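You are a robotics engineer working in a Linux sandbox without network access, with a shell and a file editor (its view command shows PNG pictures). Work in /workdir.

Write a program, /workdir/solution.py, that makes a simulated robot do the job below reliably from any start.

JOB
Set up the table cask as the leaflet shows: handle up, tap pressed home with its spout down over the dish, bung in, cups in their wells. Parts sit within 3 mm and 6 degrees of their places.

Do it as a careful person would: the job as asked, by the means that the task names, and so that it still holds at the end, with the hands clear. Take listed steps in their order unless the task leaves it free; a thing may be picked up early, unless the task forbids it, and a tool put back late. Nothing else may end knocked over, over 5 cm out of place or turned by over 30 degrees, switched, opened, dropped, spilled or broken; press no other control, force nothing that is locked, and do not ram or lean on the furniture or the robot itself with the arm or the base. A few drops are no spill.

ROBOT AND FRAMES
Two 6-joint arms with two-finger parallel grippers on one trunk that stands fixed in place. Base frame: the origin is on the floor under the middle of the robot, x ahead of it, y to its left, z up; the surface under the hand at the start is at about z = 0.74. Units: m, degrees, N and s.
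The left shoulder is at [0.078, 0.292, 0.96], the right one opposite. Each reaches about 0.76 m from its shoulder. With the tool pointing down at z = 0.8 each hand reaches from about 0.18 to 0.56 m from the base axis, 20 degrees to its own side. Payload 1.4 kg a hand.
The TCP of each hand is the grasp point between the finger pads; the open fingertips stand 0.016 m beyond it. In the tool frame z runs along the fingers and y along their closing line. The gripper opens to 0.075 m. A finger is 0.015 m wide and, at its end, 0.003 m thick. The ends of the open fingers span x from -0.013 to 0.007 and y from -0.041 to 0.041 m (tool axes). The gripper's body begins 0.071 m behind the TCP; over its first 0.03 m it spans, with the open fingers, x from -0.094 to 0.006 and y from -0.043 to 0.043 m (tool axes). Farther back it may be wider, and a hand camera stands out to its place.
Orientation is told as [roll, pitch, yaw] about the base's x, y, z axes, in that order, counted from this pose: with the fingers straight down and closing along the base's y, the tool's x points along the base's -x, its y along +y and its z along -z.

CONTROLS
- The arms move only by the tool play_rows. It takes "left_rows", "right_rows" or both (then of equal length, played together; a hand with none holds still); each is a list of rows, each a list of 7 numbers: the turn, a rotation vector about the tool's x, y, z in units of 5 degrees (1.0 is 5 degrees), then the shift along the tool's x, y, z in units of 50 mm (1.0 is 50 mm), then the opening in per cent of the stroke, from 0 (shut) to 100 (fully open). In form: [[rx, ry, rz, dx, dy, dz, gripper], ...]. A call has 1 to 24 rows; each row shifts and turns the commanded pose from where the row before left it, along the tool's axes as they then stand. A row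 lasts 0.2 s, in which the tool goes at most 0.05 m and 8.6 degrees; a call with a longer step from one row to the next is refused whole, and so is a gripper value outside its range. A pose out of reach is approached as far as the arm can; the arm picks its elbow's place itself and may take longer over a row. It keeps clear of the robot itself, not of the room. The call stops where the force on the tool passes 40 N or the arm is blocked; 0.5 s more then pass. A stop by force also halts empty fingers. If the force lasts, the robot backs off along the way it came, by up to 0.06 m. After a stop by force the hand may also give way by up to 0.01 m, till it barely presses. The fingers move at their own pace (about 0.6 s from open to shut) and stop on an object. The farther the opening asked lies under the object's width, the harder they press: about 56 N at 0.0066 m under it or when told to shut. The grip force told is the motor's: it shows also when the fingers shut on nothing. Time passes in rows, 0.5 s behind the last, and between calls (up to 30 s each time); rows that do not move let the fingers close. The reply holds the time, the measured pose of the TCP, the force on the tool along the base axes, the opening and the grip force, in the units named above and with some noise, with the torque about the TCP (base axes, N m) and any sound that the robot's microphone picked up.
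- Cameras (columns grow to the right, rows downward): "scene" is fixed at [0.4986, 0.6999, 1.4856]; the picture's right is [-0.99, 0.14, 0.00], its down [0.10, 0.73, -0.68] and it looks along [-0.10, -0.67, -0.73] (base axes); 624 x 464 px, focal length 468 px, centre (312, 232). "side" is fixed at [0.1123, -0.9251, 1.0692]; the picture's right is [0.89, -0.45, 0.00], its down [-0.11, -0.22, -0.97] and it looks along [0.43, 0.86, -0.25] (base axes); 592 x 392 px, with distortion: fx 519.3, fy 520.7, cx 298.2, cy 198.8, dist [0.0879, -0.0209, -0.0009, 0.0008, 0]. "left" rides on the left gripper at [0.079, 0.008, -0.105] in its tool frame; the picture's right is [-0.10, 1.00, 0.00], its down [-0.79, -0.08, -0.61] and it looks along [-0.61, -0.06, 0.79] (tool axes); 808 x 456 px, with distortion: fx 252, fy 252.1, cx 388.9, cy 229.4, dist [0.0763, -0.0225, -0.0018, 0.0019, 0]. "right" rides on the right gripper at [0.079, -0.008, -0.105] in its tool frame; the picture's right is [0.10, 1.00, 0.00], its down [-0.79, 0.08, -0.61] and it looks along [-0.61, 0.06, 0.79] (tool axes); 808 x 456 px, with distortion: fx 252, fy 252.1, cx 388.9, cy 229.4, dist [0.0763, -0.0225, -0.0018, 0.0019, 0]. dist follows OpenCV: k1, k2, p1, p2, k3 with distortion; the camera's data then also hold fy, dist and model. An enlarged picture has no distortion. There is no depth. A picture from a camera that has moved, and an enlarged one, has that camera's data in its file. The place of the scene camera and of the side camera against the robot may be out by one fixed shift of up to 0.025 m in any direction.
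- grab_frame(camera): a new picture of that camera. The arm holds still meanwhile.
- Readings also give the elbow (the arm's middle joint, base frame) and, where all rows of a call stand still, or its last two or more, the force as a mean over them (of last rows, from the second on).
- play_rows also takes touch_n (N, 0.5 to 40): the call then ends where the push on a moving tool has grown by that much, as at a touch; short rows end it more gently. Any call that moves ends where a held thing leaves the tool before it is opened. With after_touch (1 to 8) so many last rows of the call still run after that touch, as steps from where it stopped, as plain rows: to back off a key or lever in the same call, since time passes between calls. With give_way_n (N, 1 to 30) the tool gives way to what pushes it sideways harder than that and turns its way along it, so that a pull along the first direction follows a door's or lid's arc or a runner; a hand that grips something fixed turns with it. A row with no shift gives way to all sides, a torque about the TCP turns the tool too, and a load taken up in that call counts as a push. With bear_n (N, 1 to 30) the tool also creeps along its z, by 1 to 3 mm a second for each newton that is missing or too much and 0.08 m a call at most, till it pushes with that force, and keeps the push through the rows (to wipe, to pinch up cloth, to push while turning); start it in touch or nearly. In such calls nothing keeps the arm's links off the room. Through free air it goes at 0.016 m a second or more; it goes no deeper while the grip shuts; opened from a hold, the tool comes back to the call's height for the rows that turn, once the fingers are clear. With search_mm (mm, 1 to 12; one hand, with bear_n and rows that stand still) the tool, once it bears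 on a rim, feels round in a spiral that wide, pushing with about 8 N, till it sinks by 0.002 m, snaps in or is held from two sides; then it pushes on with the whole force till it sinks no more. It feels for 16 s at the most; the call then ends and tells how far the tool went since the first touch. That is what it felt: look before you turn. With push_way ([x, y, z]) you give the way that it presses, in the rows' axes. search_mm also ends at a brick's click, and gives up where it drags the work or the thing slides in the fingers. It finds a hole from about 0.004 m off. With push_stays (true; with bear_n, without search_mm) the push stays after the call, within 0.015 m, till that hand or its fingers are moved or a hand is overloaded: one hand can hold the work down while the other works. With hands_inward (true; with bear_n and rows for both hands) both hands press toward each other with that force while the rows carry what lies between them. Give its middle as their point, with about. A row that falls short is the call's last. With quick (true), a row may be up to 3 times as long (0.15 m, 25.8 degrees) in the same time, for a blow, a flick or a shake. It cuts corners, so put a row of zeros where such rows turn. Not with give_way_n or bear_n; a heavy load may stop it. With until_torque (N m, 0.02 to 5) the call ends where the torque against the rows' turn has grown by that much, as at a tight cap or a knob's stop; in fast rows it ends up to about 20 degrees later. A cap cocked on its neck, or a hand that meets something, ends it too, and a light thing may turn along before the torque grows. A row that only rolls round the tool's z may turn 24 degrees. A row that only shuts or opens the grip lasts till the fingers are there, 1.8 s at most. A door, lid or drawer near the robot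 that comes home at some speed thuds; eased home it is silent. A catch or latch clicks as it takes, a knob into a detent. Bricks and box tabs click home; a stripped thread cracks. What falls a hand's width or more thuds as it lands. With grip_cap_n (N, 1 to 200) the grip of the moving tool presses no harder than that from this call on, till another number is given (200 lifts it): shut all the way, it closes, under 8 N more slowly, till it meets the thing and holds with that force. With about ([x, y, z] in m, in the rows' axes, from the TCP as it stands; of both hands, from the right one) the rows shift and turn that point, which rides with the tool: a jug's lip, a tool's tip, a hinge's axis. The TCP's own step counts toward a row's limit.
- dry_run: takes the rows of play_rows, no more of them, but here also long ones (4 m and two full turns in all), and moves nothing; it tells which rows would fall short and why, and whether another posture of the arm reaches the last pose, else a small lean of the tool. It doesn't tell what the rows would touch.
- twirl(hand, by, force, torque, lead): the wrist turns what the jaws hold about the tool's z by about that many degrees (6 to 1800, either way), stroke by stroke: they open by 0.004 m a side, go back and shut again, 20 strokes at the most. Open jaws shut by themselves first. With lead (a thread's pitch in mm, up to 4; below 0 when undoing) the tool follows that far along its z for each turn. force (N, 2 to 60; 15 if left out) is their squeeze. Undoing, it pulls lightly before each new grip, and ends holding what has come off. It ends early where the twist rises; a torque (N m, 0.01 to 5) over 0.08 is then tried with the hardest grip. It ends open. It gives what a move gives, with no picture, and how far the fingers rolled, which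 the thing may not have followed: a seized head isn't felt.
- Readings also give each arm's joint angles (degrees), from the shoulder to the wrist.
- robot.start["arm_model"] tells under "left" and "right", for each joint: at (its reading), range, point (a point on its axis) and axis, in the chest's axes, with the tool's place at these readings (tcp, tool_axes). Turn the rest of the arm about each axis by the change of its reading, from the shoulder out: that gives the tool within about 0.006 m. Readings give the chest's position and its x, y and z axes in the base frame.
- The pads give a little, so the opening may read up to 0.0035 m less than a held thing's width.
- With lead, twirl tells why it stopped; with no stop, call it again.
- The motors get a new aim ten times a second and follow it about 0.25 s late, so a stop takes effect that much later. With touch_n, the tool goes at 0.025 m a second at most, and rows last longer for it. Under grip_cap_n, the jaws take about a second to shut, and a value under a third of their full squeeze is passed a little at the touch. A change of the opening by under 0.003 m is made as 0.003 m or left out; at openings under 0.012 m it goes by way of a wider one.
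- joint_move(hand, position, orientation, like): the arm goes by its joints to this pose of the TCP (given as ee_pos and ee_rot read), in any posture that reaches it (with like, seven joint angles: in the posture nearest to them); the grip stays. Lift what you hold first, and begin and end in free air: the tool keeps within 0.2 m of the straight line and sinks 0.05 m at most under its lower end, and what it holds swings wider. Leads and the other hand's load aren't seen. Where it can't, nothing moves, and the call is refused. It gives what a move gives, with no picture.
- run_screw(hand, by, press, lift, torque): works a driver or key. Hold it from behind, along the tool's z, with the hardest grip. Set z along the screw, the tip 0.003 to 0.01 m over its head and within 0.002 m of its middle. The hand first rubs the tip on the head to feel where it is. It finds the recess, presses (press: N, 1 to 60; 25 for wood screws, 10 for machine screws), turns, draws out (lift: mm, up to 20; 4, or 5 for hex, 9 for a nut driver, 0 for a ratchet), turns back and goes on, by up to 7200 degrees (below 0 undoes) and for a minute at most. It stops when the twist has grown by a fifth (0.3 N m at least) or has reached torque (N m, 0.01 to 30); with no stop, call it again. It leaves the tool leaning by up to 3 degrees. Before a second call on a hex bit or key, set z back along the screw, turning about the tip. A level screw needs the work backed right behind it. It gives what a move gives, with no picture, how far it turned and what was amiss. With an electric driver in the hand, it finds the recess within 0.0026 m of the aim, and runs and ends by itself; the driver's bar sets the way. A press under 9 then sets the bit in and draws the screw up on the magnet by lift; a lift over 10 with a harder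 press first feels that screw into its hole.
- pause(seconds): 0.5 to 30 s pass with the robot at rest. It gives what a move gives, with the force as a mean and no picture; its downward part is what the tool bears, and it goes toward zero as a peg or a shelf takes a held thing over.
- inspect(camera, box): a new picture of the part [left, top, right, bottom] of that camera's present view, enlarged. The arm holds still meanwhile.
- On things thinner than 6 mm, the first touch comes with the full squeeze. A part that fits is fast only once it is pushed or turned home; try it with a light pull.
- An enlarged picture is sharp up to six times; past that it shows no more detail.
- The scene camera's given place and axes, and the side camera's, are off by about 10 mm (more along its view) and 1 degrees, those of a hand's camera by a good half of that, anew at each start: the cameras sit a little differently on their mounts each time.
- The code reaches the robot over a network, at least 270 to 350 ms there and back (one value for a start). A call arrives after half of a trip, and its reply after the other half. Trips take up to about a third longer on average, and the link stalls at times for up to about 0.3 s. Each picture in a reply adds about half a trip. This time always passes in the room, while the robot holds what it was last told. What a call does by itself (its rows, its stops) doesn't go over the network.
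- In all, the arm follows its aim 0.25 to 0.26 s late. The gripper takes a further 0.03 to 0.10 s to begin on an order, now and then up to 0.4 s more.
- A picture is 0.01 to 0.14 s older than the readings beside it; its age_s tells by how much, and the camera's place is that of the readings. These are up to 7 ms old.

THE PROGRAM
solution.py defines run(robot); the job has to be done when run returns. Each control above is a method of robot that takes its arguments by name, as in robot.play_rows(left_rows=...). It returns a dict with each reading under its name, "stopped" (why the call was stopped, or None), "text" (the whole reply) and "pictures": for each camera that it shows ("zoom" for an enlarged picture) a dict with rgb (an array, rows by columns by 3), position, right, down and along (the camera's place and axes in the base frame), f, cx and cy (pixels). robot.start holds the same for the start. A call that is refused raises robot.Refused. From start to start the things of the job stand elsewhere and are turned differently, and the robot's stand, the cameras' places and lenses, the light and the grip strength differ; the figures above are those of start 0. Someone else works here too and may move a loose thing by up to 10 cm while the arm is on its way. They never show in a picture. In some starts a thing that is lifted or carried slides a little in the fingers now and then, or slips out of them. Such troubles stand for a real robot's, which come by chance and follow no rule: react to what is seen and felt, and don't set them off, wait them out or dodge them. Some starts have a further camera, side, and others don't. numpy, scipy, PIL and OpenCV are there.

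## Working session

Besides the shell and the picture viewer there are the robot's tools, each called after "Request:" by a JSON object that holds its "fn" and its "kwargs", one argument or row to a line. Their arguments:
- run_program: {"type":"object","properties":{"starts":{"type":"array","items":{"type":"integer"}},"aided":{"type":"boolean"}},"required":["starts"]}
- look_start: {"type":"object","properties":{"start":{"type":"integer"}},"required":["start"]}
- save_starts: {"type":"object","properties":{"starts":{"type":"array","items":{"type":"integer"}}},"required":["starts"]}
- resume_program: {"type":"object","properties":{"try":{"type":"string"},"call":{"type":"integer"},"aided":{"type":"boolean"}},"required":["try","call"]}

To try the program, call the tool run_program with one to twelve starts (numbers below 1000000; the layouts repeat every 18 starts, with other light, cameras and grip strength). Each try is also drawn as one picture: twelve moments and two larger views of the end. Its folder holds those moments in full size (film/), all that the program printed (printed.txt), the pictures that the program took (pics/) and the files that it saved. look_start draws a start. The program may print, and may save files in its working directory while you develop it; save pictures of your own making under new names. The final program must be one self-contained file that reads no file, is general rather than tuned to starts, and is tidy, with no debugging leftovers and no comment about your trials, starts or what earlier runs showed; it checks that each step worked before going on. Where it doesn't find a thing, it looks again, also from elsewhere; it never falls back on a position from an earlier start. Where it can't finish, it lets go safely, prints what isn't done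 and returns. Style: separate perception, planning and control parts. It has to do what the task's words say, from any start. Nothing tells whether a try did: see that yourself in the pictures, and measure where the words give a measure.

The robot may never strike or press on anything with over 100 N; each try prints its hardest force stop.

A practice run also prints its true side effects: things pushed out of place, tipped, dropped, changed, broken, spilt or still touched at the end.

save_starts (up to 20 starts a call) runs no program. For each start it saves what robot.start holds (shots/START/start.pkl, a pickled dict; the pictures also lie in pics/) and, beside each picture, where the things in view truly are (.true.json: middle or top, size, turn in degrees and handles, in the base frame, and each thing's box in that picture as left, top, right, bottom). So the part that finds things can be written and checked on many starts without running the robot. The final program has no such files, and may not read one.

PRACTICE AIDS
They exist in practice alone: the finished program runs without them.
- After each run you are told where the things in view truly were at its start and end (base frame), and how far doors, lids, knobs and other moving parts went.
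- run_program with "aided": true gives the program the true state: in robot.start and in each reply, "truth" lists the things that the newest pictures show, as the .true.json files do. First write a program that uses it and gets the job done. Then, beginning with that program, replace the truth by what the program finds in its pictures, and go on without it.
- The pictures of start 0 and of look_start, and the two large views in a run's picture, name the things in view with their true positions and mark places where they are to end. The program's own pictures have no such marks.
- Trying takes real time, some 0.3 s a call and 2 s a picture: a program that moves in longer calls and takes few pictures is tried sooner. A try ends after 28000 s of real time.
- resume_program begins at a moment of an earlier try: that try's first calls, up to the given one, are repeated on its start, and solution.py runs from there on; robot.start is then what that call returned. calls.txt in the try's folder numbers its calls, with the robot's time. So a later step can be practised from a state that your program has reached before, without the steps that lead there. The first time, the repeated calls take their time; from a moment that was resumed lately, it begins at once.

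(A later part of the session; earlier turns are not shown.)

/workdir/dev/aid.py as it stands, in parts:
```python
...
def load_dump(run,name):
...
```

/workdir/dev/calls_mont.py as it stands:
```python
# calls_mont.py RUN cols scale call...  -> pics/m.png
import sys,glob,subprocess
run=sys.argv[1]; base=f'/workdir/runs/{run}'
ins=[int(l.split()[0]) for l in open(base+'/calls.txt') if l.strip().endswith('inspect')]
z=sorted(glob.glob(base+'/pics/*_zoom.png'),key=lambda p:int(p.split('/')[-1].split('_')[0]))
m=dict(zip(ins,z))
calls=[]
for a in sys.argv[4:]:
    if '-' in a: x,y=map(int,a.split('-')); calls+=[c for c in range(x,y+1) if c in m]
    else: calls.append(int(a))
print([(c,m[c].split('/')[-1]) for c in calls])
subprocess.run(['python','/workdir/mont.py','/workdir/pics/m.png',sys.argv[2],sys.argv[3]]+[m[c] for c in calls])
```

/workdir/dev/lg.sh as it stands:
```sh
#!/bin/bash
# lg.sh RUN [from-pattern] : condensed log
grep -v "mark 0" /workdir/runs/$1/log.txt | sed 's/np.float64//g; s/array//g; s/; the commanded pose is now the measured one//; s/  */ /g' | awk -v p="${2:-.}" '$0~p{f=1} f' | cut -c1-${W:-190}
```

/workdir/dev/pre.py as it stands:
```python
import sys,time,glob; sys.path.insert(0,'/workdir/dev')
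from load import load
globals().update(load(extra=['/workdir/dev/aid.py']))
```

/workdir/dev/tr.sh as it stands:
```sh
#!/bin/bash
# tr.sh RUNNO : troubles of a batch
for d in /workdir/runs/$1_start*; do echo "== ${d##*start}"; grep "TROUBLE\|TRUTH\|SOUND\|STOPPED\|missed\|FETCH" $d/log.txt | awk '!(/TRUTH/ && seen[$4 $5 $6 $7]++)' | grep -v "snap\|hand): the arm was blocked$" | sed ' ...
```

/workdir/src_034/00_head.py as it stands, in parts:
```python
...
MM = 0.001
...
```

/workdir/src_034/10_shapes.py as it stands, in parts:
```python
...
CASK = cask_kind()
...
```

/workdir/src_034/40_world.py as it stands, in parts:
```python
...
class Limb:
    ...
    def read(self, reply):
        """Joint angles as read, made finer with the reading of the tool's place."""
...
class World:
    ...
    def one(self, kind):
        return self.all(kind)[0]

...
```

Request:
{"fn": "run_program", "kwargs": {
  "starts": [70,71,72,73,74,75,76,77,78,79,80,81],
  "aided": true
}}

```text
start 70: the program ran to its end; ended at 1710 s after 772 calls; force stops 0; side effects: none; picture: runs/035_start70/film.png
truly, at the start (base frame, m): cask plinth middle [0.451, 0.114, 0.752], turned -94.0 degrees; cask saddle middle [0.58, 0.358, 0.789], turned -97.0 degrees; cask saddle middle [0.64, 0.35, 0.789], turned -97.0 degrees; table cask middle [0.614, -0.116, 0.816], turned -106.0 degrees; wooden bung middle [0.399, 0.423, 0.754], turned 104.0 degrees; drip dish middle [0.577, 0.495, 0.751], turned -78.0 degrees; tasting cup middle [0.567, -0.302, 0.763], turned -164.0 degrees; tasting cup middle [0.316, -0.094, 0.763], turned 142.0 degrees; tasting cup middle [0.415, -0.077, 0.763], turned -15.0 degrees; tasting cup middle [0.441, -0.254, 0.763], turned -29.0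 degrees; brass tap middle [0.443, 0.535, 0.749], turned 98.0 degrees; tap block middle [0.45, 0.33, 0.75], turned -90.0 degrees
truly, at the end (base frame, m): cask plinth middle [0.451, 0.114, 0.752], turned -94.0 degrees; cask saddle middle [0.529, 0.109, 0.796], turned 85.0 degrees; cask saddle middle [0.444, 0.115, 0.796], turned 86.0 degrees; table cask middle [0.48, 0.112, 0.883], turned -94.0 degrees; wooden bung middle [0.524, 0.109, 0.93], turned 92.0 degrees; drip dish middle [0.379, 0.119, 0.764], turned -119.0 degrees; tasting cup middle [0.404, 0.019, 0.776], turned -118.0 degrees; tasting cup middle [0.493, 0.012, 0.776], turned 90.0 degrees; tasting cup middle [0.508, 0.208, 0.776], turned -30.0 degrees; tasting cup middle [0.419, 0.215, 0.776], turned -26.0 degrees; brass tap middle [0.39, 0.119, 0.843], turned -94.0 degrees
truly, parts that move: sixth cream game bead slides from 0 (shut) to 228 (open) mm: 0 at the start, 0 to 0 on the way, 0 at the end; sixth red game bead slides from 0 (shut) to 228 (open) mm: 0 at the start, 0 to 0 on the way, 0 at the end
60 survey missing [] off: 
93 towed saddle rack [ -0.2   0.3 -23. ] got [  2.7  -1.3 -22.4]
467 tap True at 28 N drift 3
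The cask is set up.
772 errors sad 0.6/0.2 sad 0.4/0.1 dis 0.4/0.1 cas 0.6/0.2 tap 0.1/0.5 bun 0.1/0.3 cup 0.3/0.1 cup 0.5/0.2 cup 0.4/0.2 cup 0.4/0.2 troubles 1 t 1709 real 2904

start 71: the program ran to its end; ended at 2397 s after 1088 calls; force stops 0; side effects: none; picture: runs/035_start71/film.png
truly, at the start (base frame, m): cask plinth middle [0.477, 0.048, 0.752], turned -7.0 degrees; cask saddle middle [0.541, 0.27, 0.789], turned -95.0 degrees; cask saddle middle [0.6, 0.265, 0.789], turned -95.0 degrees; table cask middle [0.59, -0.159, 0.816], turned -90.0 degrees; wooden bung middle [0.364, 0.386, 0.754], turned 30.0 degrees; drip dish middle [0.5, 0.39, 0.751], turned -6.0 degrees; tasting cup middle [0.471, -0.173, 0.763], turned 122.0 degrees; tasting cup middle [0.479, -0.372, 0.763], turned -163.0 degrees; tasting cup middle [0.478, -0.25, 0.763], turned 104.0 degrees; tasting cup middle [0.24, -0.126, 0.763], turned -100.0 degrees; brass tap middle [0.593, 0.453, 0.749], turned -150.0 degrees; tap block middle [0.45, 0.28, 0.75], turned -90.0 degrees
truly, at the end (base frame, m): cask plinth middle [0.442, 0.043, 0.752], turned 11.0 degrees; cask saddle middle [0.426, 0.119, 0.796], turned -169.0 degrees; cask saddle middle [0.443, 0.035, 0.796], turned -169.0 degrees; table cask middle [0.436, 0.07, 0.883], turned 11.0 degrees; wooden bung middle [0.427, 0.114, 0.93], turned -7.0 degrees; drip dish middle [0.455, -0.03, 0.764], turned 96.0 degrees; tasting cup middle [0.528, 0.112, 0.776], turned 43.0 degrees; tasting cup middle [0.353, -0.016, 0.776], turned -101.0 degrees; tasting cup middle [0.545, 0.021, 0.776], turned -142.0 degrees; tasting cup middle [0.335, 0.073, 0.776], turned -40.0 degrees; brass tap middle [0.453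, -0.019, 0.843], turned 11.0 degrees
56 survey missing [] off: 
93 towed plinth [-38.1  -4.7  18. ] got [-33.9  -9.6  17.8]
119 towed saddle rack [  0.2  -1.2 -23.1] got [  0.3  -0.5 -23.1]
809 tap True at 19 N drift 2
The cask is set up.
1088 errors sad 1.0/0.4 sad 0.5/0.1 dis 0.5/0.1 cas 0.9/0.2 tap 0.3/1.0 bun 0.2/0.3 cup 0.5/0.4 cup 0.4/0.9 cup 0.5/0.1 cup 0.4/0.3 troubles 2 t 2397 real 3846

start 72: the program ran to its end; ended at 1898 s after 826 calls; force stops 0; side effects: none; picture: runs/035_start72/film.png
truly, at the start (base frame, m): cask plinth middle [0.5, -0.04, 0.752], turned -90.0 degrees; cask saddle middle [0.578, 0.169, 0.789], turned -83.0 degrees; cask saddle middle [0.637, 0.176, 0.789], turned -83.0 degrees; table cask middle [0.612, -0.276, 0.816], turned -94.0 degrees; wooden bung middle [0.541, 0.124, 0.754], turned -147.0 degrees; drip dish middle [0.556, 0.39, 0.751], turned -104.0 degrees; tasting cup middle [0.327, 0.01, 0.763], turned -10.0 degrees; tasting cup middle [0.373, -0.283, 0.763], turned -23.0 degrees; tasting cup middle [0.472, -0.268, 0.763], turned 157.0 degrees; tasting cup middle [0.532, -0.481, 0.763], turned 13.0 degrees; brass tap middle [0.333, 0.154, 0.749], turned 134.0 degrees; tap block middle [0.474, 0.193, 0.75], turned -105.0 degrees
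truly, at the end (base frame, m): cask plinth middle [0.5, -0.04, 0.752], turned -90.0 degrees; cask saddle middle [0.577, -0.04, 0.796], turned -90.0 degrees; cask saddle middle [0.493, -0.04, 0.796], turned -90.0 degrees; table cask middle [0.53, -0.04, 0.883], turned -90.0 degrees; wooden bung middle [0.574, -0.04, 0.93], turned -11.0 degrees; drip dish middle [0.427, -0.041, 0.764], turned -146.0 degrees; tasting cup middle [0.551, 0.059, 0.776], turned -10.0 degrees; tasting cup middle [0.46, 0.059, 0.776], turned 3.0 degrees; tasting cup middle [0.55, -0.139, 0.776], turned -148.0 degrees; tasting cup middle [0.46, -0.138, 0.776], turned 64.0 degrees; brass tap middle [0.44, -0.04, 0.843], turned -90.0 degrees
truly, parts that move: sixth red game bead slides from 0 (shut) to 228 (open) mm: 0 at the start, 0 to 0 on the way, 0 at the end; sixth cream game bead slides from 0 (shut) to 228 (open) mm: 0 at the start, 0 to 0 on the way, 0 at the end
51 survey missing [] off:  table cask 9 tasting cup 10 tasting cup 10 tasting cup 12
84 towed saddle rack [-0.  -0.8 11.7] got [ 0.8  1.2 11.6]
391 tap True at 31 N drift 8
The cask is set up.
826 errors sad 0.4/0.4 sad 0.3/0.1 dis 0.7/0.1 cas 1.3/0.3 tap 0.2/0.3 bun 0.1/0.3 cup 0.3/0.2 cup 0.5/0.2 cup 0.5/0.2 cup 0.4/0.1 troubles 2 t 1898 real 3032

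start 73: the program ran to its end; ended at 1921 s after 824 calls; force stops 0; side effects: none; picture: runs/035_start73/film.png
truly, at the start (base frame, m): cask plinth middle [0.506, 0.059, 0.752], turned -88.0 degrees; cask saddle middle [0.555, 0.277, 0.789], turned -93.0 degrees; cask saddle middle [0.615, 0.274, 0.789], turned -93.0 degrees; table cask middle [0.371, -0.192, 0.816], turned -93.0 degrees; wooden bung middle [0.657, 0.1, 0.754], turned 144.0 degrees; drip dish middle [0.718, 0.419, 0.751], turned 99.0 degrees; tasting cup middle [0.492, -0.292, 0.763], turned -71.0 degrees; tasting cup middle [0.584, -0.369, 0.763], turned -28.0 degrees; tasting cup middle [0.528, -0.212, 0.763], turned 127.0 degrees; tasting cup middle [0.627, -0.152, 0.763], turned -132.0 degrees; brass tap middle [0.323, 0.215, 0.749], turned -69.0 degrees; tap block middle [0.45, 0.28, 0.75], turned -90.0 degrees; saddle rack middle [0.585, 0.276, 0.748], turned -93.0 degrees
truly, at the end (base frame, m): cask plinth middle [0.506, 0.059, 0.752], turned -88.0 degrees; cask saddle middle [0.583, 0.062, 0.796], turned 92.0 degrees; cask saddle middle [0.499, 0.059, 0.796], turned 92.0 degrees; table cask middle [0.534, 0.06, 0.883], turned -88.0 degrees; wooden bung middle [0.579, 0.062, 0.93], turned 162.0 degrees; drip dish middle [0.433, 0.058, 0.764], turned 75.0 degrees; tasting cup middle [0.468, -0.04, 0.776], turned -18.0 degrees; tasting cup middle [0.462, 0.155, 0.776], turned -8.0 degrees; tasting cup middle [0.552, 0.159, 0.776], turned 127.0 degrees; tasting cup middle [0.559, -0.038, 0.776], turned -102.0 degrees; brass tap middle [0.444, 0.057, 0.843], turned -88.0 degrees
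truly, parts that move: sixth red game bead slides from 0 (shut) to 228 (open) mm: 0 at the start, 0 to 0 on the way, 0 at the end; fifth red game bead slides from 0 (shut) to 228 (open) mm: 0 at the start, 0 to 0 on the way, 0 at the end; fourth cream game bead slides from 0 (shut) to 228 (open) mm: 0 at the start, 0 to 0 on the way, 0 at the end; fourth red game bead slides from 0 (shut) to 228 (open) mm: 0 at the start, 0 to 0 on the way, 0 at the end
45 survey missing [] off: 
79 towed saddle rack [-12.6 -13.8 -23. ] got [-11.2 -11.5 -23.4]
532 tap True at 34 N drift 11
The cask is set up.
824 errors sad 0.6/0.2 sad 0.2/0.3 dis 0.6/0.2 cas 0.6/0.4 tap 0.1/0.7 bun 0.3/0.2 cup 0.3/0.2 cup 0.3/0.2 cup 0.2/0.3 cup 0.4/0.2 troubles 2 t 1921 real 3117

start 74: the program ran to its end; ended at 2155 s after 971 calls; force stops 0; side effects: none; picture: runs/035_start74/film.png
truly, at the start (base frame, m): cask plinth middle [0.475, -0.004, 0.752], turned -89.0 degrees; cask saddle middle [0.613, 0.218, 0.789], turned -91.0 degrees; cask saddle middle [0.672, 0.216, 0.789], turned -91.0 degrees; table cask middle [0.576, -0.275, 0.816], turned 95.0 degrees; wooden bung middle [0.53, 0.199, 0.754], turned -88.0 degrees; drip dish middle [0.591, 0.381, 0.751], turned -110.0 degrees; tasting cup middle [0.31, -0.344, 0.763], turned 157.0 degrees; tasting cup middle [0.569, -0.394, 0.763], turned -133.0 degrees; tasting cup middle [0.396, -0.329, 0.763], turned -109.0 degrees; tasting cup middle [0.414, -0.24, 0.763], turned -106.0 degrees; brass tap middle [0.483, 0.415, 0.749], turned 22.0 degrees; tap block middle [0.45, 0.23, 0.75], turned -90.0 degrees
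truly, at the end (base frame, m): cask plinth middle [0.476, -0.004, 0.752], turned -89.0 degrees; cask saddle middle [0.553, -0.003, 0.796], turned -89.0 degrees; cask saddle middle [0.468, -0.004, 0.796], turned -90.0 degrees; table cask middle [0.504, -0.004, 0.883], turned -89.0 degrees; wooden bung middle [0.548, -0.003, 0.93], turned -169.0 degrees; drip dish middle [0.401, -0.005, 0.764], turned -166.0 degrees; tasting cup middle [0.436, -0.103, 0.776], turned 140.0 degrees; tasting cup middle [0.434, 0.094, 0.776], turned -126.0 degrees; tasting cup middle [0.524, 0.095, 0.776], turned -73.0 degrees; tasting cup middle [0.527, -0.101, 0.776], turned -25.0 degrees; brass tap middle [0.413, -0.005, 0.843], turned -89.0 degrees
59 survey missing [] off:  cask plinth 10 cask saddle 10 cask saddle 12 table cask 9 wooden bung 10 drip dish 11 tasting cup 8 tasting cup 10 tasting cup 9 tasting cup 9 brass tap 10 tap block 9
100 towed saddle rack [ 1.1 35.7 23.2] got [-1.1 13.7 14.5]
283 towed saddle rack [ 7.7 18.9  8.6] got [ 9.3 17.1  9.2]
615 tap True at 37 N drift 12
The cask is set up.
971 errors sad 0.7/0.2 sad 0.3/0.4 dis 0.6/0.1 cas 0.4/0.3 tap 0.2/0.5 bun 0.1/0.3 cup 0.4/0.2 cup 0.3/0.2 cup 0.5/0.2 cup 0.5/1.4 troubles 4 t 2155 real 3543

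start 75: the program ran to its end; ended at 1182 s after 555 calls; force stops 0; side effects: none; picture: runs/035_start75/film.png
truly, at the start (base frame, m): cask plinth middle [0.556, -0.056, 0.752], turned -87.0 degrees; cask saddle middle [0.528, 0.23, 0.789], turned -83.0 degrees; cask saddle middle [0.588, 0.238, 0.789], turned -83.0 degrees; table cask middle [0.513, -0.279, 0.816], turned -89.0 degrees; wooden bung middle [0.403, 0.31, 0.754], turned -130.0 degrees; drip dish middle [0.308, 0.125, 0.751], turned -149.0 degrees; tasting cup middle [0.306, -0.052, 0.763], turned -44.0 degrees; tasting cup middle [0.391, -0.094, 0.763], turned 152.0 degrees; tasting cup middle [0.619, -0.455, 0.763], turned -151.0 degrees; tasting cup middle [0.342, -0.36, 0.763], turned -163.0 degrees; brass tap middle [0.464, 0.417, 0.749], turned 33.0 degrees; tap block middle [0.45, 0.18, 0.75], turned -90.0 degrees; saddle rack middle [0.558, 0.234, 0.748], turned -83.0 degrees
truly, at the end (base frame, m): cask plinth middle [0.545, -0.052, 0.752], turned -71.0 degrees; cask saddle middle [0.618, -0.027, 0.796], turned -71.0 degrees; cask saddle middle [0.538, -0.054, 0.796], turned -71.0 degrees; table cask middle [0.437, -0.399, 0.782], turned 60.0 degrees; wooden bung middle [0.403, 0.31, 0.754], turned -130.0 degrees; drip dish middle [0.476, -0.075, 0.764], turned 176.0 degrees; tasting cup middle [0.559, 0.057, 0.776], turned -5.0 degrees; tasting cup middle [0.623, -0.13, 0.776], turned 157.0 degrees; tasting cup middle [0.474, 0.027, 0.776], turned -140.0 degrees; tasting cup middle [0.537, -0.158, 0.776], turned -111.0 degrees; brass tap middle [0.464, 0.417, 0.749], turned 33.0 degrees
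truly, parts that move: fifth cream game bead slides from 0 (shut) to 228 (open) mm: 0 at the start, 0 to 0 on the way, 0 at the end; fifth red game bead slides from 0 (shut) to 228 (open) mm: 0 at the start, 0 to 0 on the way, 0 at the end
50 survey missing [] off: 
87 towed plinth [-14.9 -11.6  17.9] got [ -5.2 -11.7  15.8]
Not in place: cask, tap, bung
555 errors sad 0.5/0.2 sad 0.2/0.1 dis 0.1/0.2 cas 393.8/128.1 tap 403.5/174.2 bun 307.3/122.7 cup 0.6/0.1 cup 0.4/0.2 cup 0.6/0.1 cup 0.4/0.2 troubles 5 t 1182 real 2347

start 76: the program ran to its end; ended at 1710 s after 706 calls; force stops 0; side effects: none; picture: runs/035_start76/film.png
truly, at the start (base frame, m): cask plinth middle [0.475, 0.111, 0.752], turned -88.0 degrees; cask saddle middle [0.546, 0.322, 0.789], turned -88.0 degrees; cask saddle middle [0.606, 0.324, 0.789], turned -88.0 degrees; table cask middle [0.487, -0.355, 0.816], turned -170.0 degrees; wooden bung middle [0.662, 0.451, 0.754], turned 48.0 degrees; drip dish middle [0.371, 0.382, 0.751], turned -53.0 degrees; tasting cup middle [0.53, -0.2, 0.763], turned -94.0 degrees; tasting cup middle [0.276, -0.125, 0.763], turned -11.0 degrees; tasting cup middle [0.438, -0.175, 0.763], turned 110.0 degrees; tasting cup middle [0.623, -0.1, 0.763], turned 138.0 degrees; brass tap middle [0.653, 0.116, 0.749], turned -8.0 degrees; tap block middle [0.45, 0.33, 0.75], turned -90.0 degrees; saddle rack middle [0.576, 0.323, 0.748], turned -88.0 degrees
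truly, at the end (base frame, m): cask plinth middle [0.475, 0.111, 0.752], turned -88.0 degrees; cask saddle middle [0.552, 0.113, 0.796], turned 92.0 degrees; cask saddle middle [0.467, 0.11, 0.796], turned 92.0 degrees; table cask middle [0.503, 0.111, 0.883], turned -88.0 degrees; wooden bung middle [0.547, 0.113, 0.93], turned 44.0 degrees; drip dish middle [0.401, 0.109, 0.764], turned 166.0 degrees; tasting cup middle [0.433, 0.207, 0.776], turned -93.0 degrees; tasting cup middle [0.437, 0.011, 0.776], turned -69.0 degrees; tasting cup middle [0.522, 0.21, 0.776], turned 121.0 degrees; tasting cup middle [0.528, 0.014, 0.776], turned 174.0 degrees; brass tap middle [0.412, 0.108, 0.843], turned -88.0 degrees
truly, parts that move: fifth cream game bead slides from 0 (shut) to 228 (open) mm: 0 at the start, 0 to 0 on the way, 0 at the end; sixth red game bead slides from 0 (shut) to 228 (open) mm: 0 at the start, 0 to 0 on the way, 0 at the end; fourth cream game bead slides from 0 (shut) to 228 (open) mm: 0 at the start, 0 to 0 on the way, 0 at the end; fourth red game bead slides from 0 (shut) to 228 (open) mm: 0 at the start, 0 to 0 on the way, 0 at the end
50 survey missing [] off: 
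82 towed saddle rack [-14.  -13.1 -18. ] got [-12.5  -9.7 -18. ]
463 tap True at 31 N drift 1
The cask is set up.
706 errors sad 0.9/0.7 sad 0.4/0.2 dis 0.4/0.2 cas 1.1/0.6 tap 0.1/1.0 bun 0.2/0.5 cup 0.2/0.3 cup 0.2/0.1 cup 0.3/0.2 cup 0.5/0.2 troubles 1 t 1710 real 2824

start 77: the program ran to its end; ended at 2183 s after 956 calls; force stops 0; side effects: none; picture: runs/035_start77/film.png
truly, at the start (base frame, m): cask plinth middle [0.524, -0.149, 0.752], turned -95.0 degrees; cask saddle middle [0.559, 0.093, 0.789], turned -79.0 degrees; cask saddle middle [0.618, 0.104, 0.789], turned -79.0 degrees; table cask middle [0.599, -0.372, 0.816], turned -79.0 degrees; wooden bung middle [0.546, 0.274, 0.754], turned -76.0 degrees; drip dish middle [0.414, 0.23, 0.751], turned -144.0 degrees; tasting cup middle [0.253, -0.24, 0.763], turned 108.0 degrees; tasting cup middle [0.723, -0.444, 0.763], turned 83.0 degrees; tasting cup middle [0.356, -0.174, 0.763], turned -158.0 degrees; tasting cup middle [0.366, -0.564, 0.763], turned -83.0 degrees; brass tap middle [0.33, 0.136, 0.749], turned 64.0 degrees; tap block middle [0.45, 0.08, 0.75], turned -90.0 degrees; saddle rack middle [0.588, 0.098, 0.748], turned -79.0 degrees
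truly, at the end (base frame, m): cask plinth middle [0.526, -0.139, 0.752], turned -105.0 degrees; cask saddle middle [0.6, -0.159, 0.796], turned -105.0 degrees; cask saddle middle [0.518, -0.137, 0.796], turned -105.0 degrees; table cask middle [0.554, -0.147, 0.883], turned -105.0 degrees; wooden bung middle [0.597, -0.158, 0.93], turned -166.0 degrees; drip dish middle [0.455, -0.121, 0.764], turned -161.0 degrees; tasting cup middle [0.512, -0.034, 0.776], turned 155.0 degrees; tasting cup middle [0.548, -0.247, 0.776], turned 119.0 degrees; tasting cup middle [0.6, -0.057, 0.776], turned -160.0 degrees; tasting cup middle [0.461, -0.223, 0.776], turned -18.0 degrees; brass tap middle [0.467, -0.123, 0.843], turned -105.0 degrees
truly, parts that move: sixth red game bead slides from 0 (shut) to 228 (open) mm: 0 at the start, 0 to 0 on the way, 0 at the end; fifth red game bead slides from 0 (shut) to 228 (open) mm: 0 at the start, 0 to 0 on the way, 0 at the end; fifth cream game bead slides from 0 (shut) to 228 (open) mm: 0 at the start, 0 to 0 on the way, 0 at the end; fourth red game bead slides from 0 (shut) to 228 (open) mm: 0 at the start, 0 to 0 on the way, 0 at the end
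227 survey missing [] off: 
261 towed plinth [  0.   -0.1 -12. ] got [ -9.2   1.1 -10.5]
676 tap True at 28 N drift 1
The cask is set up.
956 errors sad 0.7/0.6 sad 0.5/0.1 dis 1.0/2.0 cas 0.7/0.4 tap 0.0/0.5 bun 0.2/0.3 cup 0.3/0.4 cup 0.5/0.8 cup 0.2/0.5 cup 0.3/0.7 troubles 0 t 2182 real 3309

start 78: the program ran to its end; ended at 1862 s after 828 calls; force stops 0; side effects: none; picture: runs/035_start78/film.png
truly, at the start (base frame, m): cask plinth middle [0.57, 0.164, 0.752], turned -93.0 degrees; cask saddle middle [0.595, 0.38, 0.789], turned -90.0 degrees; cask saddle middle [0.655, 0.38, 0.789], turned -90.0 degrees; table cask middle [0.635, -0.127, 0.816], turned 85.0 degrees; wooden bung middle [0.39, 0.339, 0.754], turned -132.0 degrees; drip dish middle [0.478, 0.545, 0.751], turned -121.0 degrees; tasting cup middle [0.355, 0.169, 0.763], turned -112.0 degrees; tasting cup middle [0.558, -0.278, 0.763], turned -3.0 degrees; tasting cup middle [0.477, -0.135, 0.763], turned -16.0 degrees; tasting cup middle [0.298, -0.14, 0.763], turned -113.0 degrees; brass tap middle [0.417, 0.438, 0.749], turned 170.0 degrees; tap block middle [0.5, 0.38, 0.75], turned -90.0 degrees; saddle rack middle [0.625, 0.38, 0.748], turned -90.0 degrees
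truly, at the end (base frame, m): cask plinth middle [0.546, 0.139, 0.752], turned -76.0 degrees; cask saddle middle [0.621, 0.158, 0.796], turned 104.0 degrees; cask saddle middle [0.539, 0.137, 0.796], turned 104.0 degrees; table cask middle [0.574, 0.146, 0.883], turned -76.0 degrees; wooden bung middle [0.617, 0.156, 0.93], turned -87.0 degrees; drip dish middle [0.474, 0.122, 0.764], turned -173.0 degrees; tasting cup middle [0.57, 0.246, 0.776], turned 172.0 degrees; tasting cup middle [0.53, 0.034, 0.776], turned 26.0 degrees; tasting cup middle [0.618, 0.056, 0.776], turned 2.0 degrees; tasting cup middle [0.483, 0.224, 0.776], turned -75.0 degrees; brass tap middle [0.486, 0.124, 0.843], turned -76.0 degrees
truly, parts that move: sixth red game bead slides from 0 (shut) to 228 (open) mm: 0 at the start, 0 to 0 on the way, 0 at the end; sixth cream game bead slides from 0 (shut) to 228 (open) mm: 0 at the start, 0 to 0 on the way, 0 at the end; fifth red game bead slides from 0 (shut) to 228 (open) mm: 0 at the start, 0 to 0 on the way, 0 at the end; fifth cream game bead slides from 0 (shut) to 228 (open) mm: 0 at the start, 0 to 0 on the way, 0 at the end
77 survey missing [] off: 
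111 towed plinth [ 29.7 -28.7  17.9] got [ 28.  -24.4  17.3]
138 towed saddle rack [  0.5   1.5 -23.2] got [ -0.5  -2.4 -22.7]
490 tap True at 40 N drift 5
The cask is set up.
828 errors sad 0.8/0.2 sad 0.4/0.1 dis 0.7/0.1 cas 0.4/0.3 tap 0.1/0.7 bun 0.2/0.4 cup 0.4/0.1 cup 0.2/1.5 cup 0.4/0.2 cup 0.3/0.3 troubles 0 t 1862 real 3339

start 79: the program ran to its end; ended at 1751 s after 783 calls; force stops 0; side effects: none; picture: runs/035_start79/film.png
truly, at the start (base frame, m): cask plinth middle [0.477, 0.088, 0.752], turned -177.0 degrees; cask saddle middle [0.578, 0.303, 0.789], turned -92.0 degrees; cask saddle middle [0.638, 0.301, 0.789], turned -92.0 degrees; table cask middle [0.624, -0.105, 0.816], turned -90.0 degrees; wooden bung middle [0.488, 0.452, 0.754], turned 164.0 degrees; drip dish middle [0.384, 0.403, 0.751], turned -9.0 degrees; tasting cup middle [0.507, -0.195, 0.763], turned -7.0 degrees; tasting cup middle [0.419, -0.106, 0.763], turned 161.0 degrees; tasting cup middle [0.658, -0.218, 0.763], turned -63.0 degrees; tasting cup middle [0.688, 0.006, 0.763], turned 33.0 degrees; brass tap middle [0.329, 0.277, 0.749], turned 167.0 degrees; tap block middle [0.5, 0.33, 0.75], turned -90.0 degrees; saddle rack middle [0.608, 0.302, 0.748], turned -92.0 degrees
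truly, at the end (base frame, m): cask plinth middle [0.463, 0.094, 0.752], turned 165.0 degrees; cask saddle middle [0.443, 0.019, 0.796], turned 165.0 degrees; cask saddle middle [0.465, 0.101, 0.796], turned 165.0 degrees; table cask middle [0.455, 0.065, 0.883], turned 165.0 degrees; wooden bung middle [0.444, 0.023, 0.93], turned 75.0 degrees; drip dish middle [0.482, 0.165, 0.764], turned 22.0 degrees; tasting cup middle [0.355, 0.071, 0.776], turned -1.0 degrees; tasting cup middle [0.568, 0.107, 0.776], turned 110.0 degrees; tasting cup middle [0.379, 0.157, 0.776], turned -28.0 degrees; tasting cup middle [0.545, 0.019, 0.776], turned 91.0 degrees; brass tap middle [0.479, 0.152, 0.843], turned 165.0 degrees
truly, parts that move: sixth red game bead slides from 0 (shut) to 228 (open) mm: 0 at the start, 0 to 0 on the way, 0 at the end; fifth red game bead slides from 0 (shut) to 228 (open) mm: 0 at the start, 0 to 0 on the way, 0 at the end; fourth red game bead slides from 0 (shut) to 228 (open) mm: 0 at the start, 0 to 0 on the way, 0 at the end
74 survey missing [] off:  cask saddle 8 tasting cup 8 saddle rack 8
110 towed plinth [ 19.2  -1.1 -18. ] got [ 13.6  -5.1 -17.8]
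136 towed saddle rack [ 17.5  -0.4 -23. ] got [ 15.3   3.  -22.6]
472 tap True at 19 N drift 5
The cask is set up.
783 errors sad 0.4/0.3 sad 0.3/0.6 dis 0.6/0.2 cas 0.6/0.3 tap 0.1/0.6 bun 0.1/0.1 cup 0.3/0.1 cup 0.2/0.1 cup 0.3/0.1 cup 0.4/0.1 troubles 0 t 1751 real 3275

start 80: the program ran to its end; ended at 1836 s after 804 calls; force stops 0; side effects: none; picture: runs/035_start80/film.png
truly, at the start (base frame, m): cask plinth middle [0.479, -0.049, 0.752], turned -88.0 degrees; cask saddle middle [0.532, 0.185, 0.789], turned -89.0 degrees; cask saddle middle [0.592, 0.186, 0.789], turned -89.0 degrees; table cask middle [0.596, -0.266, 0.816], turned -100.0 degrees; wooden bung middle [0.385, 0.118, 0.754], turned -160.0 degrees; drip dish middle [0.376, 0.321, 0.751], turned -23.0 degrees; tasting cup middle [0.398, -0.375, 0.763], turned 139.0 degrees; tasting cup middle [0.658, -0.394, 0.763], turned 53.0 degrees; tasting cup middle [0.483, -0.379, 0.763], turned -13.0 degrees; tasting cup middle [0.478, -0.229, 0.763], turned 176.0 degrees; brass tap middle [0.662, 0.023, 0.749], turned -90.0 degrees; tap block middle [0.45, 0.18, 0.75], turned -90.0 degrees; saddle rack middle [0.562, 0.186, 0.748], turned -89.0 degrees
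truly, at the end (base frame, m): cask plinth middle [0.479, -0.049, 0.752], turned -88.0 degrees; cask saddle middle [0.557, -0.047, 0.796], turned -88.0 degrees; cask saddle middle [0.472, -0.048, 0.796], turned -88.0 degrees; table cask middle [0.508, -0.048, 0.883], turned -89.0 degrees; wooden bung middle [0.552, -0.047, 0.93], turned 147.0 degrees; drip dish middle [0.405, -0.051, 0.764], turned -85.0 degrees; tasting cup middle [0.442, -0.148, 0.776], turned -129.0 degrees; tasting cup middle [0.436, 0.048, 0.776], turned 59.0 degrees; tasting cup middle [0.526, 0.051, 0.776], turned -30.0 degrees; tasting cup middle [0.532, -0.146, 0.776], turned -150.0 degrees; brass tap middle [0.418, -0.049, 0.843], turned -89.0 degrees
truly, parts that move: sixth cream game bead slides from 0 (shut) to 228 (open) mm: 0 at the start, 0 to 0 on the way, 0 at the end; sixth red game bead slides from 0 (shut) to 228 (open) mm: 0 at the start, 0 to 0 on the way, 0 at the end; fifth red game bead slides from 0 (shut) to 228 (open) mm: 0 at the start, 0 to 0 on the way, 0 at the end; fifth cream game bead slides from 0 (shut) to 228 (open) mm: 0 at the start, 0 to 0 on the way, 0 at the end
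97 survey missing [] off: 
129 towed saddle rack [-0.1  0.2 18. ] got [ 2.5  3.7 17.6]
532 tap True at 34 N drift 4
The cask is set up.
804 errors sad 0.6/0.2 sad 0.4/0.2 dis 0.5/0.2 cas 0.3/0.7 tap 0.1/0.2 bun 0.1/0.2 cup 0.6/0.2 cup 0.1/0.3 cup 0.4/0.1 cup 0.4/0.3 troubles 2 t 1836 real 3018

start 81: the program ran to its end; ended at 1547 s after 684 calls; force stops 0; side effects: none; picture: runs/035_start81/film.png
truly, at the start (base frame, m): cask plinth middle [0.5, 0.06, 0.752], turned -90.0 degrees; cask saddle middle [0.547, 0.296, 0.789], turned -91.0 degrees; cask saddle middle [0.607, 0.296, 0.789], turned -91.0 degrees; table cask middle [0.599, -0.197, 0.816], turned -107.0 degrees; wooden bung middle [0.307, 0.221, 0.754], turned -87.0 degrees; drip dish middle [0.517, 0.45, 0.751], turned 42.0 degrees; tasting cup middle [0.576, -0.32, 0.763], turned -95.0 degrees; tasting cup middle [0.363, -0.176, 0.763], turned 69.0 degrees; tasting cup middle [0.47, -0.232, 0.763], turned -17.0 degrees; tasting cup middle [0.652, -0.046, 0.763], turned 74.0 degrees; brass tap middle [0.315, 0.094, 0.749], turned -45.0 degrees; tap block middle [0.45, 0.28, 0.75], turned -90.0 degrees; saddle rack middle [0.577, 0.296, 0.748], turned -91.0 degrees
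truly, at the end (base frame, m): cask plinth middle [0.5, 0.06, 0.752], turned -90.0 degrees; cask saddle middle [0.578, 0.06, 0.796], turned -90.0 degrees; cask saddle middle [0.493, 0.06, 0.796], turned -90.0 degrees; table cask middle [0.53, 0.06, 0.883], turned -90.0 degrees; wooden bung middle [0.573, 0.06, 0.93], turned -23.0 degrees; drip dish middle [0.426, 0.061, 0.764], turned 4.0 degrees; tasting cup middle [0.46, -0.038, 0.776], turned -54.0 degrees; tasting cup middle [0.46, 0.157, 0.776], turned 93.0 degrees; tasting cup middle [0.55, -0.038, 0.776], turned 18.0 degrees; tasting cup middle [0.55, 0.159, 0.776], turned 40.0 degrees; brass tap middle [0.439, 0.06, 0.843], turned -90.0 degrees
truly, parts that move: sixth cream game bead slides from 0 (shut) to 228 (open) mm: 0 at the start, 0 to 0 on the way, 0 at the end; sixth red game bead slides from 0 (shut) to 228 (open) mm: 0 at the start, 0 to 0 on the way, 0 at the end; fifth cream game bead slides from 0 (shut) to 228 (open) mm: 0 at the start, 0 to 0 on the way, 0 at the end
52 survey missing [] off: 
85 towed saddle rack [-13.7  13.   18. ] got [-11.2   9.4  18. ]
409 tap True at 22 N drift 2
The cask is set up.
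684 errors sad 0.9/0.3 sad 0.3/0.1 dis 0.5/0.1 cas 1.0/0.4 tap 0.2/0.8 bun 0.1/0.3 cup 0.3/0.1 cup 0.2/0.2 cup 0.5/0.1 cup 0.4/0.3 troubles 0 t 1546 real 2690
```

```bash
cd /workdir; bash dev/tr.sh 035; W=170 bash dev/lg.sh 035_start75 "FILL table\|FILL cask" | head -60
```

```text
== 70
 178 392 TRUTH drip dish [0.639 0.495 0.751] off [58. 4. 0.]
 183 392 missed? soft None want 48.0 opening 64.4 [ 3. 2.2 -51.2 -0.1 0.2 -0.2]
 183 392 TROUBLE the dish is not where it was @ ['pick', 'grasp', 'see']
== 71
 339 727 TROUBLE the cask has slid in the fingers @ ['run', 'approach', 'check_grip']
 676 1425 TROUBLE the saddle is not where it was @ ['attempt', 'fill', 'see']
== 72
 250 538 TRUTH table cask [0.288 0.321 0.848] off [ 8. 11. -5.]
 409 930 FETCH cask [ 0.532 -0.043 0.882]
 432 996 TROUBLE the cask has slid in the fingers @ ['empty_hands', 'put_down', 'check_grip']
 581 1351 TRUTH table cask [ 0.531 -0.043 0.892] off [ 5. -1. 0.]
 583 1351 TROUBLE the cask has slid in the fingers @ ['run', 'enter', 'check_grip']
== 73
 79 164 FETCH bung [0.657 0.1 0.754]
 161 374 STOPPED play_rows row 8 (left hand): the held thing left the tool
 162 375 TROUBLE stopped in row 8 (left hand): the held thing left the tool @ ['go', 'follow', 'play']
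 177 377 TRUTH cask saddle [0.485 0.248 0.766] off [ -5. 201. -19.]
 182 377 TRUTH cask saddle [0.583 0.061 0.796] off [0. 0. 0.]
 419 1000 missed? soft None want 18.0 opening 22.8 [-2.1 -0.1 8.1 2.7 -0.3 -0. ]
 419 1000 TROUBLE the tap is not where it was @ ['bring', 'pick', 'grasp']
== 74
 73 144 TRUTH cask saddle [0.672 0.216 0.789] off [ -3. -12. -3.]
 82 170 TRUTH cask saddle [0.6 0.213 0.793] off [ -8. -12. 4.]
 82 170 TRUTH saddle rack [0.64 0.218 0.748] off [ 3. -12. -0.]
 88 181 TRUTH cask saddle [0.661 0.223 0.789] off [ 17. -19. -0.]
 88 181 TRUTH saddle rack [0.632 0.218 0.748] off [ 16. -12. -0.]
 93 189 TRUTH cask saddle [0.547 0.199 0.791] off [-25. -19. 2.]
 98 196 TRUTH cask saddle [0.521 0.183 0.76 ] off [-83. -37. -30.]
 98 196 TRUTH wooden bung [0.514 0.144 0.751] off [-17. -63. -3.]
 109 220 missed? soft None want 12.0 opening 29.8 [-37.5 0.5 -35.4 -0.6 0.9 -0.4]
 109 220 TROUBLE the saddle is not where it was @ ['pick', 'grasp', 'see']
 271 592 TRUTH cask saddle [0.634 0.231 0.795] off [-11. -10. 6.]
 281 604 TRUTH cask saddle [0.642 0.233 0.789] off [ 1. -9. -1.]
 283 604 TROUBLE no way to bring the saddle @ ['attempt', 'fill', 'bring']
 383 832 TRUTH table cask [ 0.573 -0.28 0.839] off [ 1. -11. -6.]
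 389 842 TROUBLE the cask has slid in the fingers @ ['bring', 'put_down', 'check_grip']
 702 1522 missed? soft 22.6 want 12.5 opening 22.6 [ 1.5 -0.1 -0.8 -0.2 -0.2 0.3]
 702 1522 TROUBLE the bung is not where it was @ ['bring', 'pick', 'grasp']
== 75
 240 543 TRUTH table cask [ 0.539 -0.403 0.816] off [ 16. -17. -24.]
 245 543 TROUBLE the cask is not where it was @ ['bring', 'put_down', 'see']
 282 630 TRUTH table cask [ 0.537 -0.406 0.852] off [ 11. -16. -7.]
 285 637 STOPPED play_rows row 10 (right hand): the held thing left the tool
 286 638 TROUBLE stopped in row 10 (right hand): the held thing left the tool @ ['go', 'follow', 'play']
 296 640 TRUTH table cask [ 0.437 -0.399 0.782] off [-2. 3. 1.]
 302 660 TROUBLE no way to bring the cask @ ['attempt', 'fill', 'bring']
 302 660 TROUBLE no way to bring the cask @ ['attempt', 'fill', 'bring']
 302 660 TROUBLE no way to bring the cask @ ['attempt', 'fill', 'bring']
== 76
 82 158 FETCH tap [0.652 0.117 0.748]
 349 846 missed? soft None want 18.0 opening 22.6 [-1. 0.1 8.5 1.8 0.4 1. ]
 349 846 TROUBLE the tap is not where it was @ ['bring', 'pick', 'grasp']
== 77
== 78
== 79
== 80
 129 275 FETCH tap [0.664 0.022 0.748]
 142 341 missed? soft 0.0 want 49.8 opening 0.0 [-17.7 1. -5.7 -0.2 -2.8 -0.6]
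 142 341 TROUBLE the tap is not where it was @ ['fetch', 'pick', 'grasp']
 178 431 TROUBLE the saddle has slid in the fingers @ ['run', 'enter', 'check_grip']
 216 499 TRUTH cask saddle [0.591 0.193 0.802] off [ -5. 3. -20.]
 219 507 TRUTH cask saddle [ 0.469 -0.049 0.831] off [-2. 1. -2.]
== 81
 204 440 FILL cask [ 0.646 -0.021 0.864]
 204 440 plan ('right', 'T', (20.6), 16, ([-1., 78., 95.]), ([ 0.1, 0.3, -1. ])) 3s
 226 501 track cask main 0.95 ['scene', 'side', 'right'] [-5.4 3.3 -2.2 2.2 -0.4 -1.8]
 226 501 picked None 15.3 [-1.6 0.1 1.3 -0.6 1.9 -2.2]
 226 501 plan ('right', 'T', (14.2), 17, ([-1., 80., 94.]), ([ 0.1, 0.3, -1. ])) 1s
 234 528 lag right [-0.5 -1.5 -1. -3.6 2.6 -0.4] path [[12, 23, 147, -73, 55, 16], [-4, 26, 103, 17, 27, 41], [-7, 33, 92, 29, 21, 42], [-9, 41, 79, 41, 16, 42]] t: 528.5
 236 536 lag right [-1.1 -2.5 -2.4 -3.4 2.9 -0.8] path [[-9, 40, 78, 37, 18, 41], [-10, 48, 70, 48, 13, 41], [-11, 50, 68, 50, 12, 41], [-11, 52, 66, 52, 11, 41]] t: 536.
 240 543 TRUTH table cask [ 0.539 -0.403 0.816] off [ 16. -17. -24.]
 242 543 track cask main 0 ['scene', 'side', 'right'] [0. 0. 0. 0. 0. 0.]
 245 543 track cask main 0 ['scene', 'side', 'right'] [-0. 0. -0. 0. 0. 0.]
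 245 543 TROUBLE the cask is not where it was @ ['bring', 'put_down', 'see']
 248 543 track cup main 0.64 ['scene', 'side', 'right'] [ 0. -0. 0. 0. -0. 0.]
 254 543 TRUTH table cask [ 0.539 -0.403 0.816] off [-3. 2. -2.]
 255 543 identify scene cask [ 0.512 -0.383] -> ('cask', ([ 0.542, -0.405, 0.816]), -132, ([-0., -0., 1.]))
 260 569 find_handle [ 0. 0.1 0.1 0. -0. 0. ]
 260 569 FILL cask [ 0.645 -0.021 0.864]
 260 569 plan ('right', '', (9.7), 16, ([ 6., 82., 91.]), ([-0.7, 0. , -0.7])) 2s
 282 630 TRUTH table cask [ 0.537 -0.406 0.852] off [ 11. -16. -7.]
 284 630 track cask main 0.96 ['scene', 'side', 'right'] [ 11.6 -2.8 -22.9 -0.7 -3.9 2. ]
 284 630 picked None 15.3 [ 16.2 -0.2 -15.6 -1.7 3.6 1. ]
 284 630 plan ('right', '', (8.9), 17, ([ 5., 82., 113.]), ([-0.7, 0. , -0.7])) 1s
 285 637 STOPPED play_rows row 10 (right hand): the held thing left the tool
 286 638 TROUBLE stopped in row 10 (right hand): the held thing left the tool @ ['go', 'follow', 'play']
 296 640 TRUTH table cask [ 0.437 -0.399 0.782] off [-2. 3. 1.]
 296 640 identify scene cask [ 0.44 -0.404] -> ('cask', ([ 0.44 , -0.402, 0.782]), 60, ([-0.8, -0.5, -0. ]))
 302 660 find_handle [ 0. 0. -0.1 0. -0. -0.1]
 302 660 FILL cask [ 0.645 -0.021 0.864]
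 302 660 plan None 1s
 302 660 TROUBLE no way to bring the cask @ ['attempt', 'fill', 'bring']
 302 660 FILL cask [ 0.645 -0.021 0.864]
 302 660 plan None 2s
 302 660 TROUBLE no way to bring the cask @ ['attempt', 'fill', 'bring']
 302 660 FILL cask [ 0.645 -0.021 0.864]
 302 660 plan None 1s
 302 660 TROUBLE no way to bring the cask @ ['attempt', 'fill', 'bring']
 302 660 FILL cup [ 0.625 -0.131 0.753]
 302 660 plan ('right', '', (4.3), 43, ([ 3., -3., 40.]), ([-0.5, 0.5, -0.7])) 3s
 320 728 picked 42.7 42.1 [ 1.3 0. -0.7 0.4 -0.3 -0.4]
 320 728 plan ('right', '', (2.1), 44, ([ 4., -5., 39.]), ([-0.5, 0.5, -0.7])) 1s
 331 754 line_up J2 2 rocks 0.24 seen 0.71
 338 767 pushed [ 0.8 -0.1 0.5 -0.2 0.2 -0.3] 
 343 776 => 0.6 mm 0.2 deg [ 1. -0.3 0.3 0.1 0.1 -18.3]
 343 776 FILL cup [0.561 0.054 0.753]
 343 776 plan ('left', '', (3.7), 43, ([-5., 0., 40.]), ([ 0.7, -0. , -0.7])) 4s
 363 824 picked 42.6 42.1 [ 0.9 -0.2 0.5 1.1 -0.4 -0.6]
 363 824 plan ('left', '', (1.7), 44, ([-5., -0., 39.]), ([ 0.7, -0. , -0.7])) 1s
 374 850 line_up J2 2 rocks 0.31 seen 1.38
 378 858 line_up J2 1 rocks 0.88 seen 0.53
 384 869 pushed [-1.1 0.1 1. 0. -0.1 0. ] 
 389 878 => 0.4 mm 0.3 deg [-0.4 -0.5 0.2 0.1 -0.3 54. ]
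 389 878 FILL cup [ 0.54 -0.16 0.753]
 389 878 plan ('right', '', (3.9), 43, ([-1., 4., 41.]), ([ 0.1, -0.4, -0.9])) 3s
 410 929 picked 42.1 41.9 [-1. -0.1 0.2 -0. -0.1 -0.2]
 410 929 plan ('right', '', (1.9), 44, ([-1., 3., 41.]), ([ 0.1, -0.4, -0.9])) 2s
 420 952 line_up J2 1 rocks 0.24 seen 0.48
 426 963 pushed [-0.1 1. 0.5 -0.1 0.3 -0.1] 
 431 971 => 0.6 mm 0.1 deg [ -0.2 -1. 0.4 -0.1 -0.2 167.9]
 431 971 FILL cup [0.476 0.025 0.753]
 431 971 plan ('right', '', (4.1), 43, ([ 0., 5., 39.]), ([-0. , -0.8, -0.6])) 5s
 447 1000 picked 42.4 42.0 [ 0.5 -0.2 0.2 0.4 0.1 -0.4]awk: warning: escape sequence `\|' treated as plain `|'
```

```bash
cd /workdir; python dev/calls_mont.py 035_start75 4 0.6 222 224 238 239 240 258 280 282 283 284 300 301 2>&1 | tail -2; cat > /tmp/t5.py <<'E'
exec(open('/workdir/dev/pre.py').read())
w,d=load_dump('035_start75','w0302t')
c=w.one(CASK); print(c.T, c.tumbled, c.middle)
print([s[2,:3].round(2) for s in CASK.stands], [round(s[2,3]/MM) for s in CASK.stands])
E
OMP_NUM_THREADS=1 python /tmp/t5.py; cat src/10_shapes.py | grep -n "CASK" | head -20
```

```text
              ~^^^
KeyError: 222
[[ 0.268 -0.419 -0.867  0.514]
 [ 0.467 -0.731  0.498 -0.426]
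 [-0.843 -0.538 -0.     0.792]
 [ 0.     0.     0.     1.   ]] True [ 0.44  -0.402  0.782]
[array([0., 0., 1.]), array([-0.89,  0.45,  0.  ]), array([-0.71,  0.71,  0.  ]), array([-0.45,  0.89,  0.  ]), array([-0.16,  0.99,  0.  ]), array([0.16, 0.99, 0.  ]), array([0.45, 0.89, 0.  ]), array([0.71, 0.71, 0.  ]), array([0.89, 0.45, 0.  ])] [0, 52, 52, 52, 52, 52, 52, 52, 52]
119:CASK = cask_kind()
140:CASK_SEAT = at(0, 105, PLINTH_TOP + 100) @ spin(X, 90 * DEG)
```

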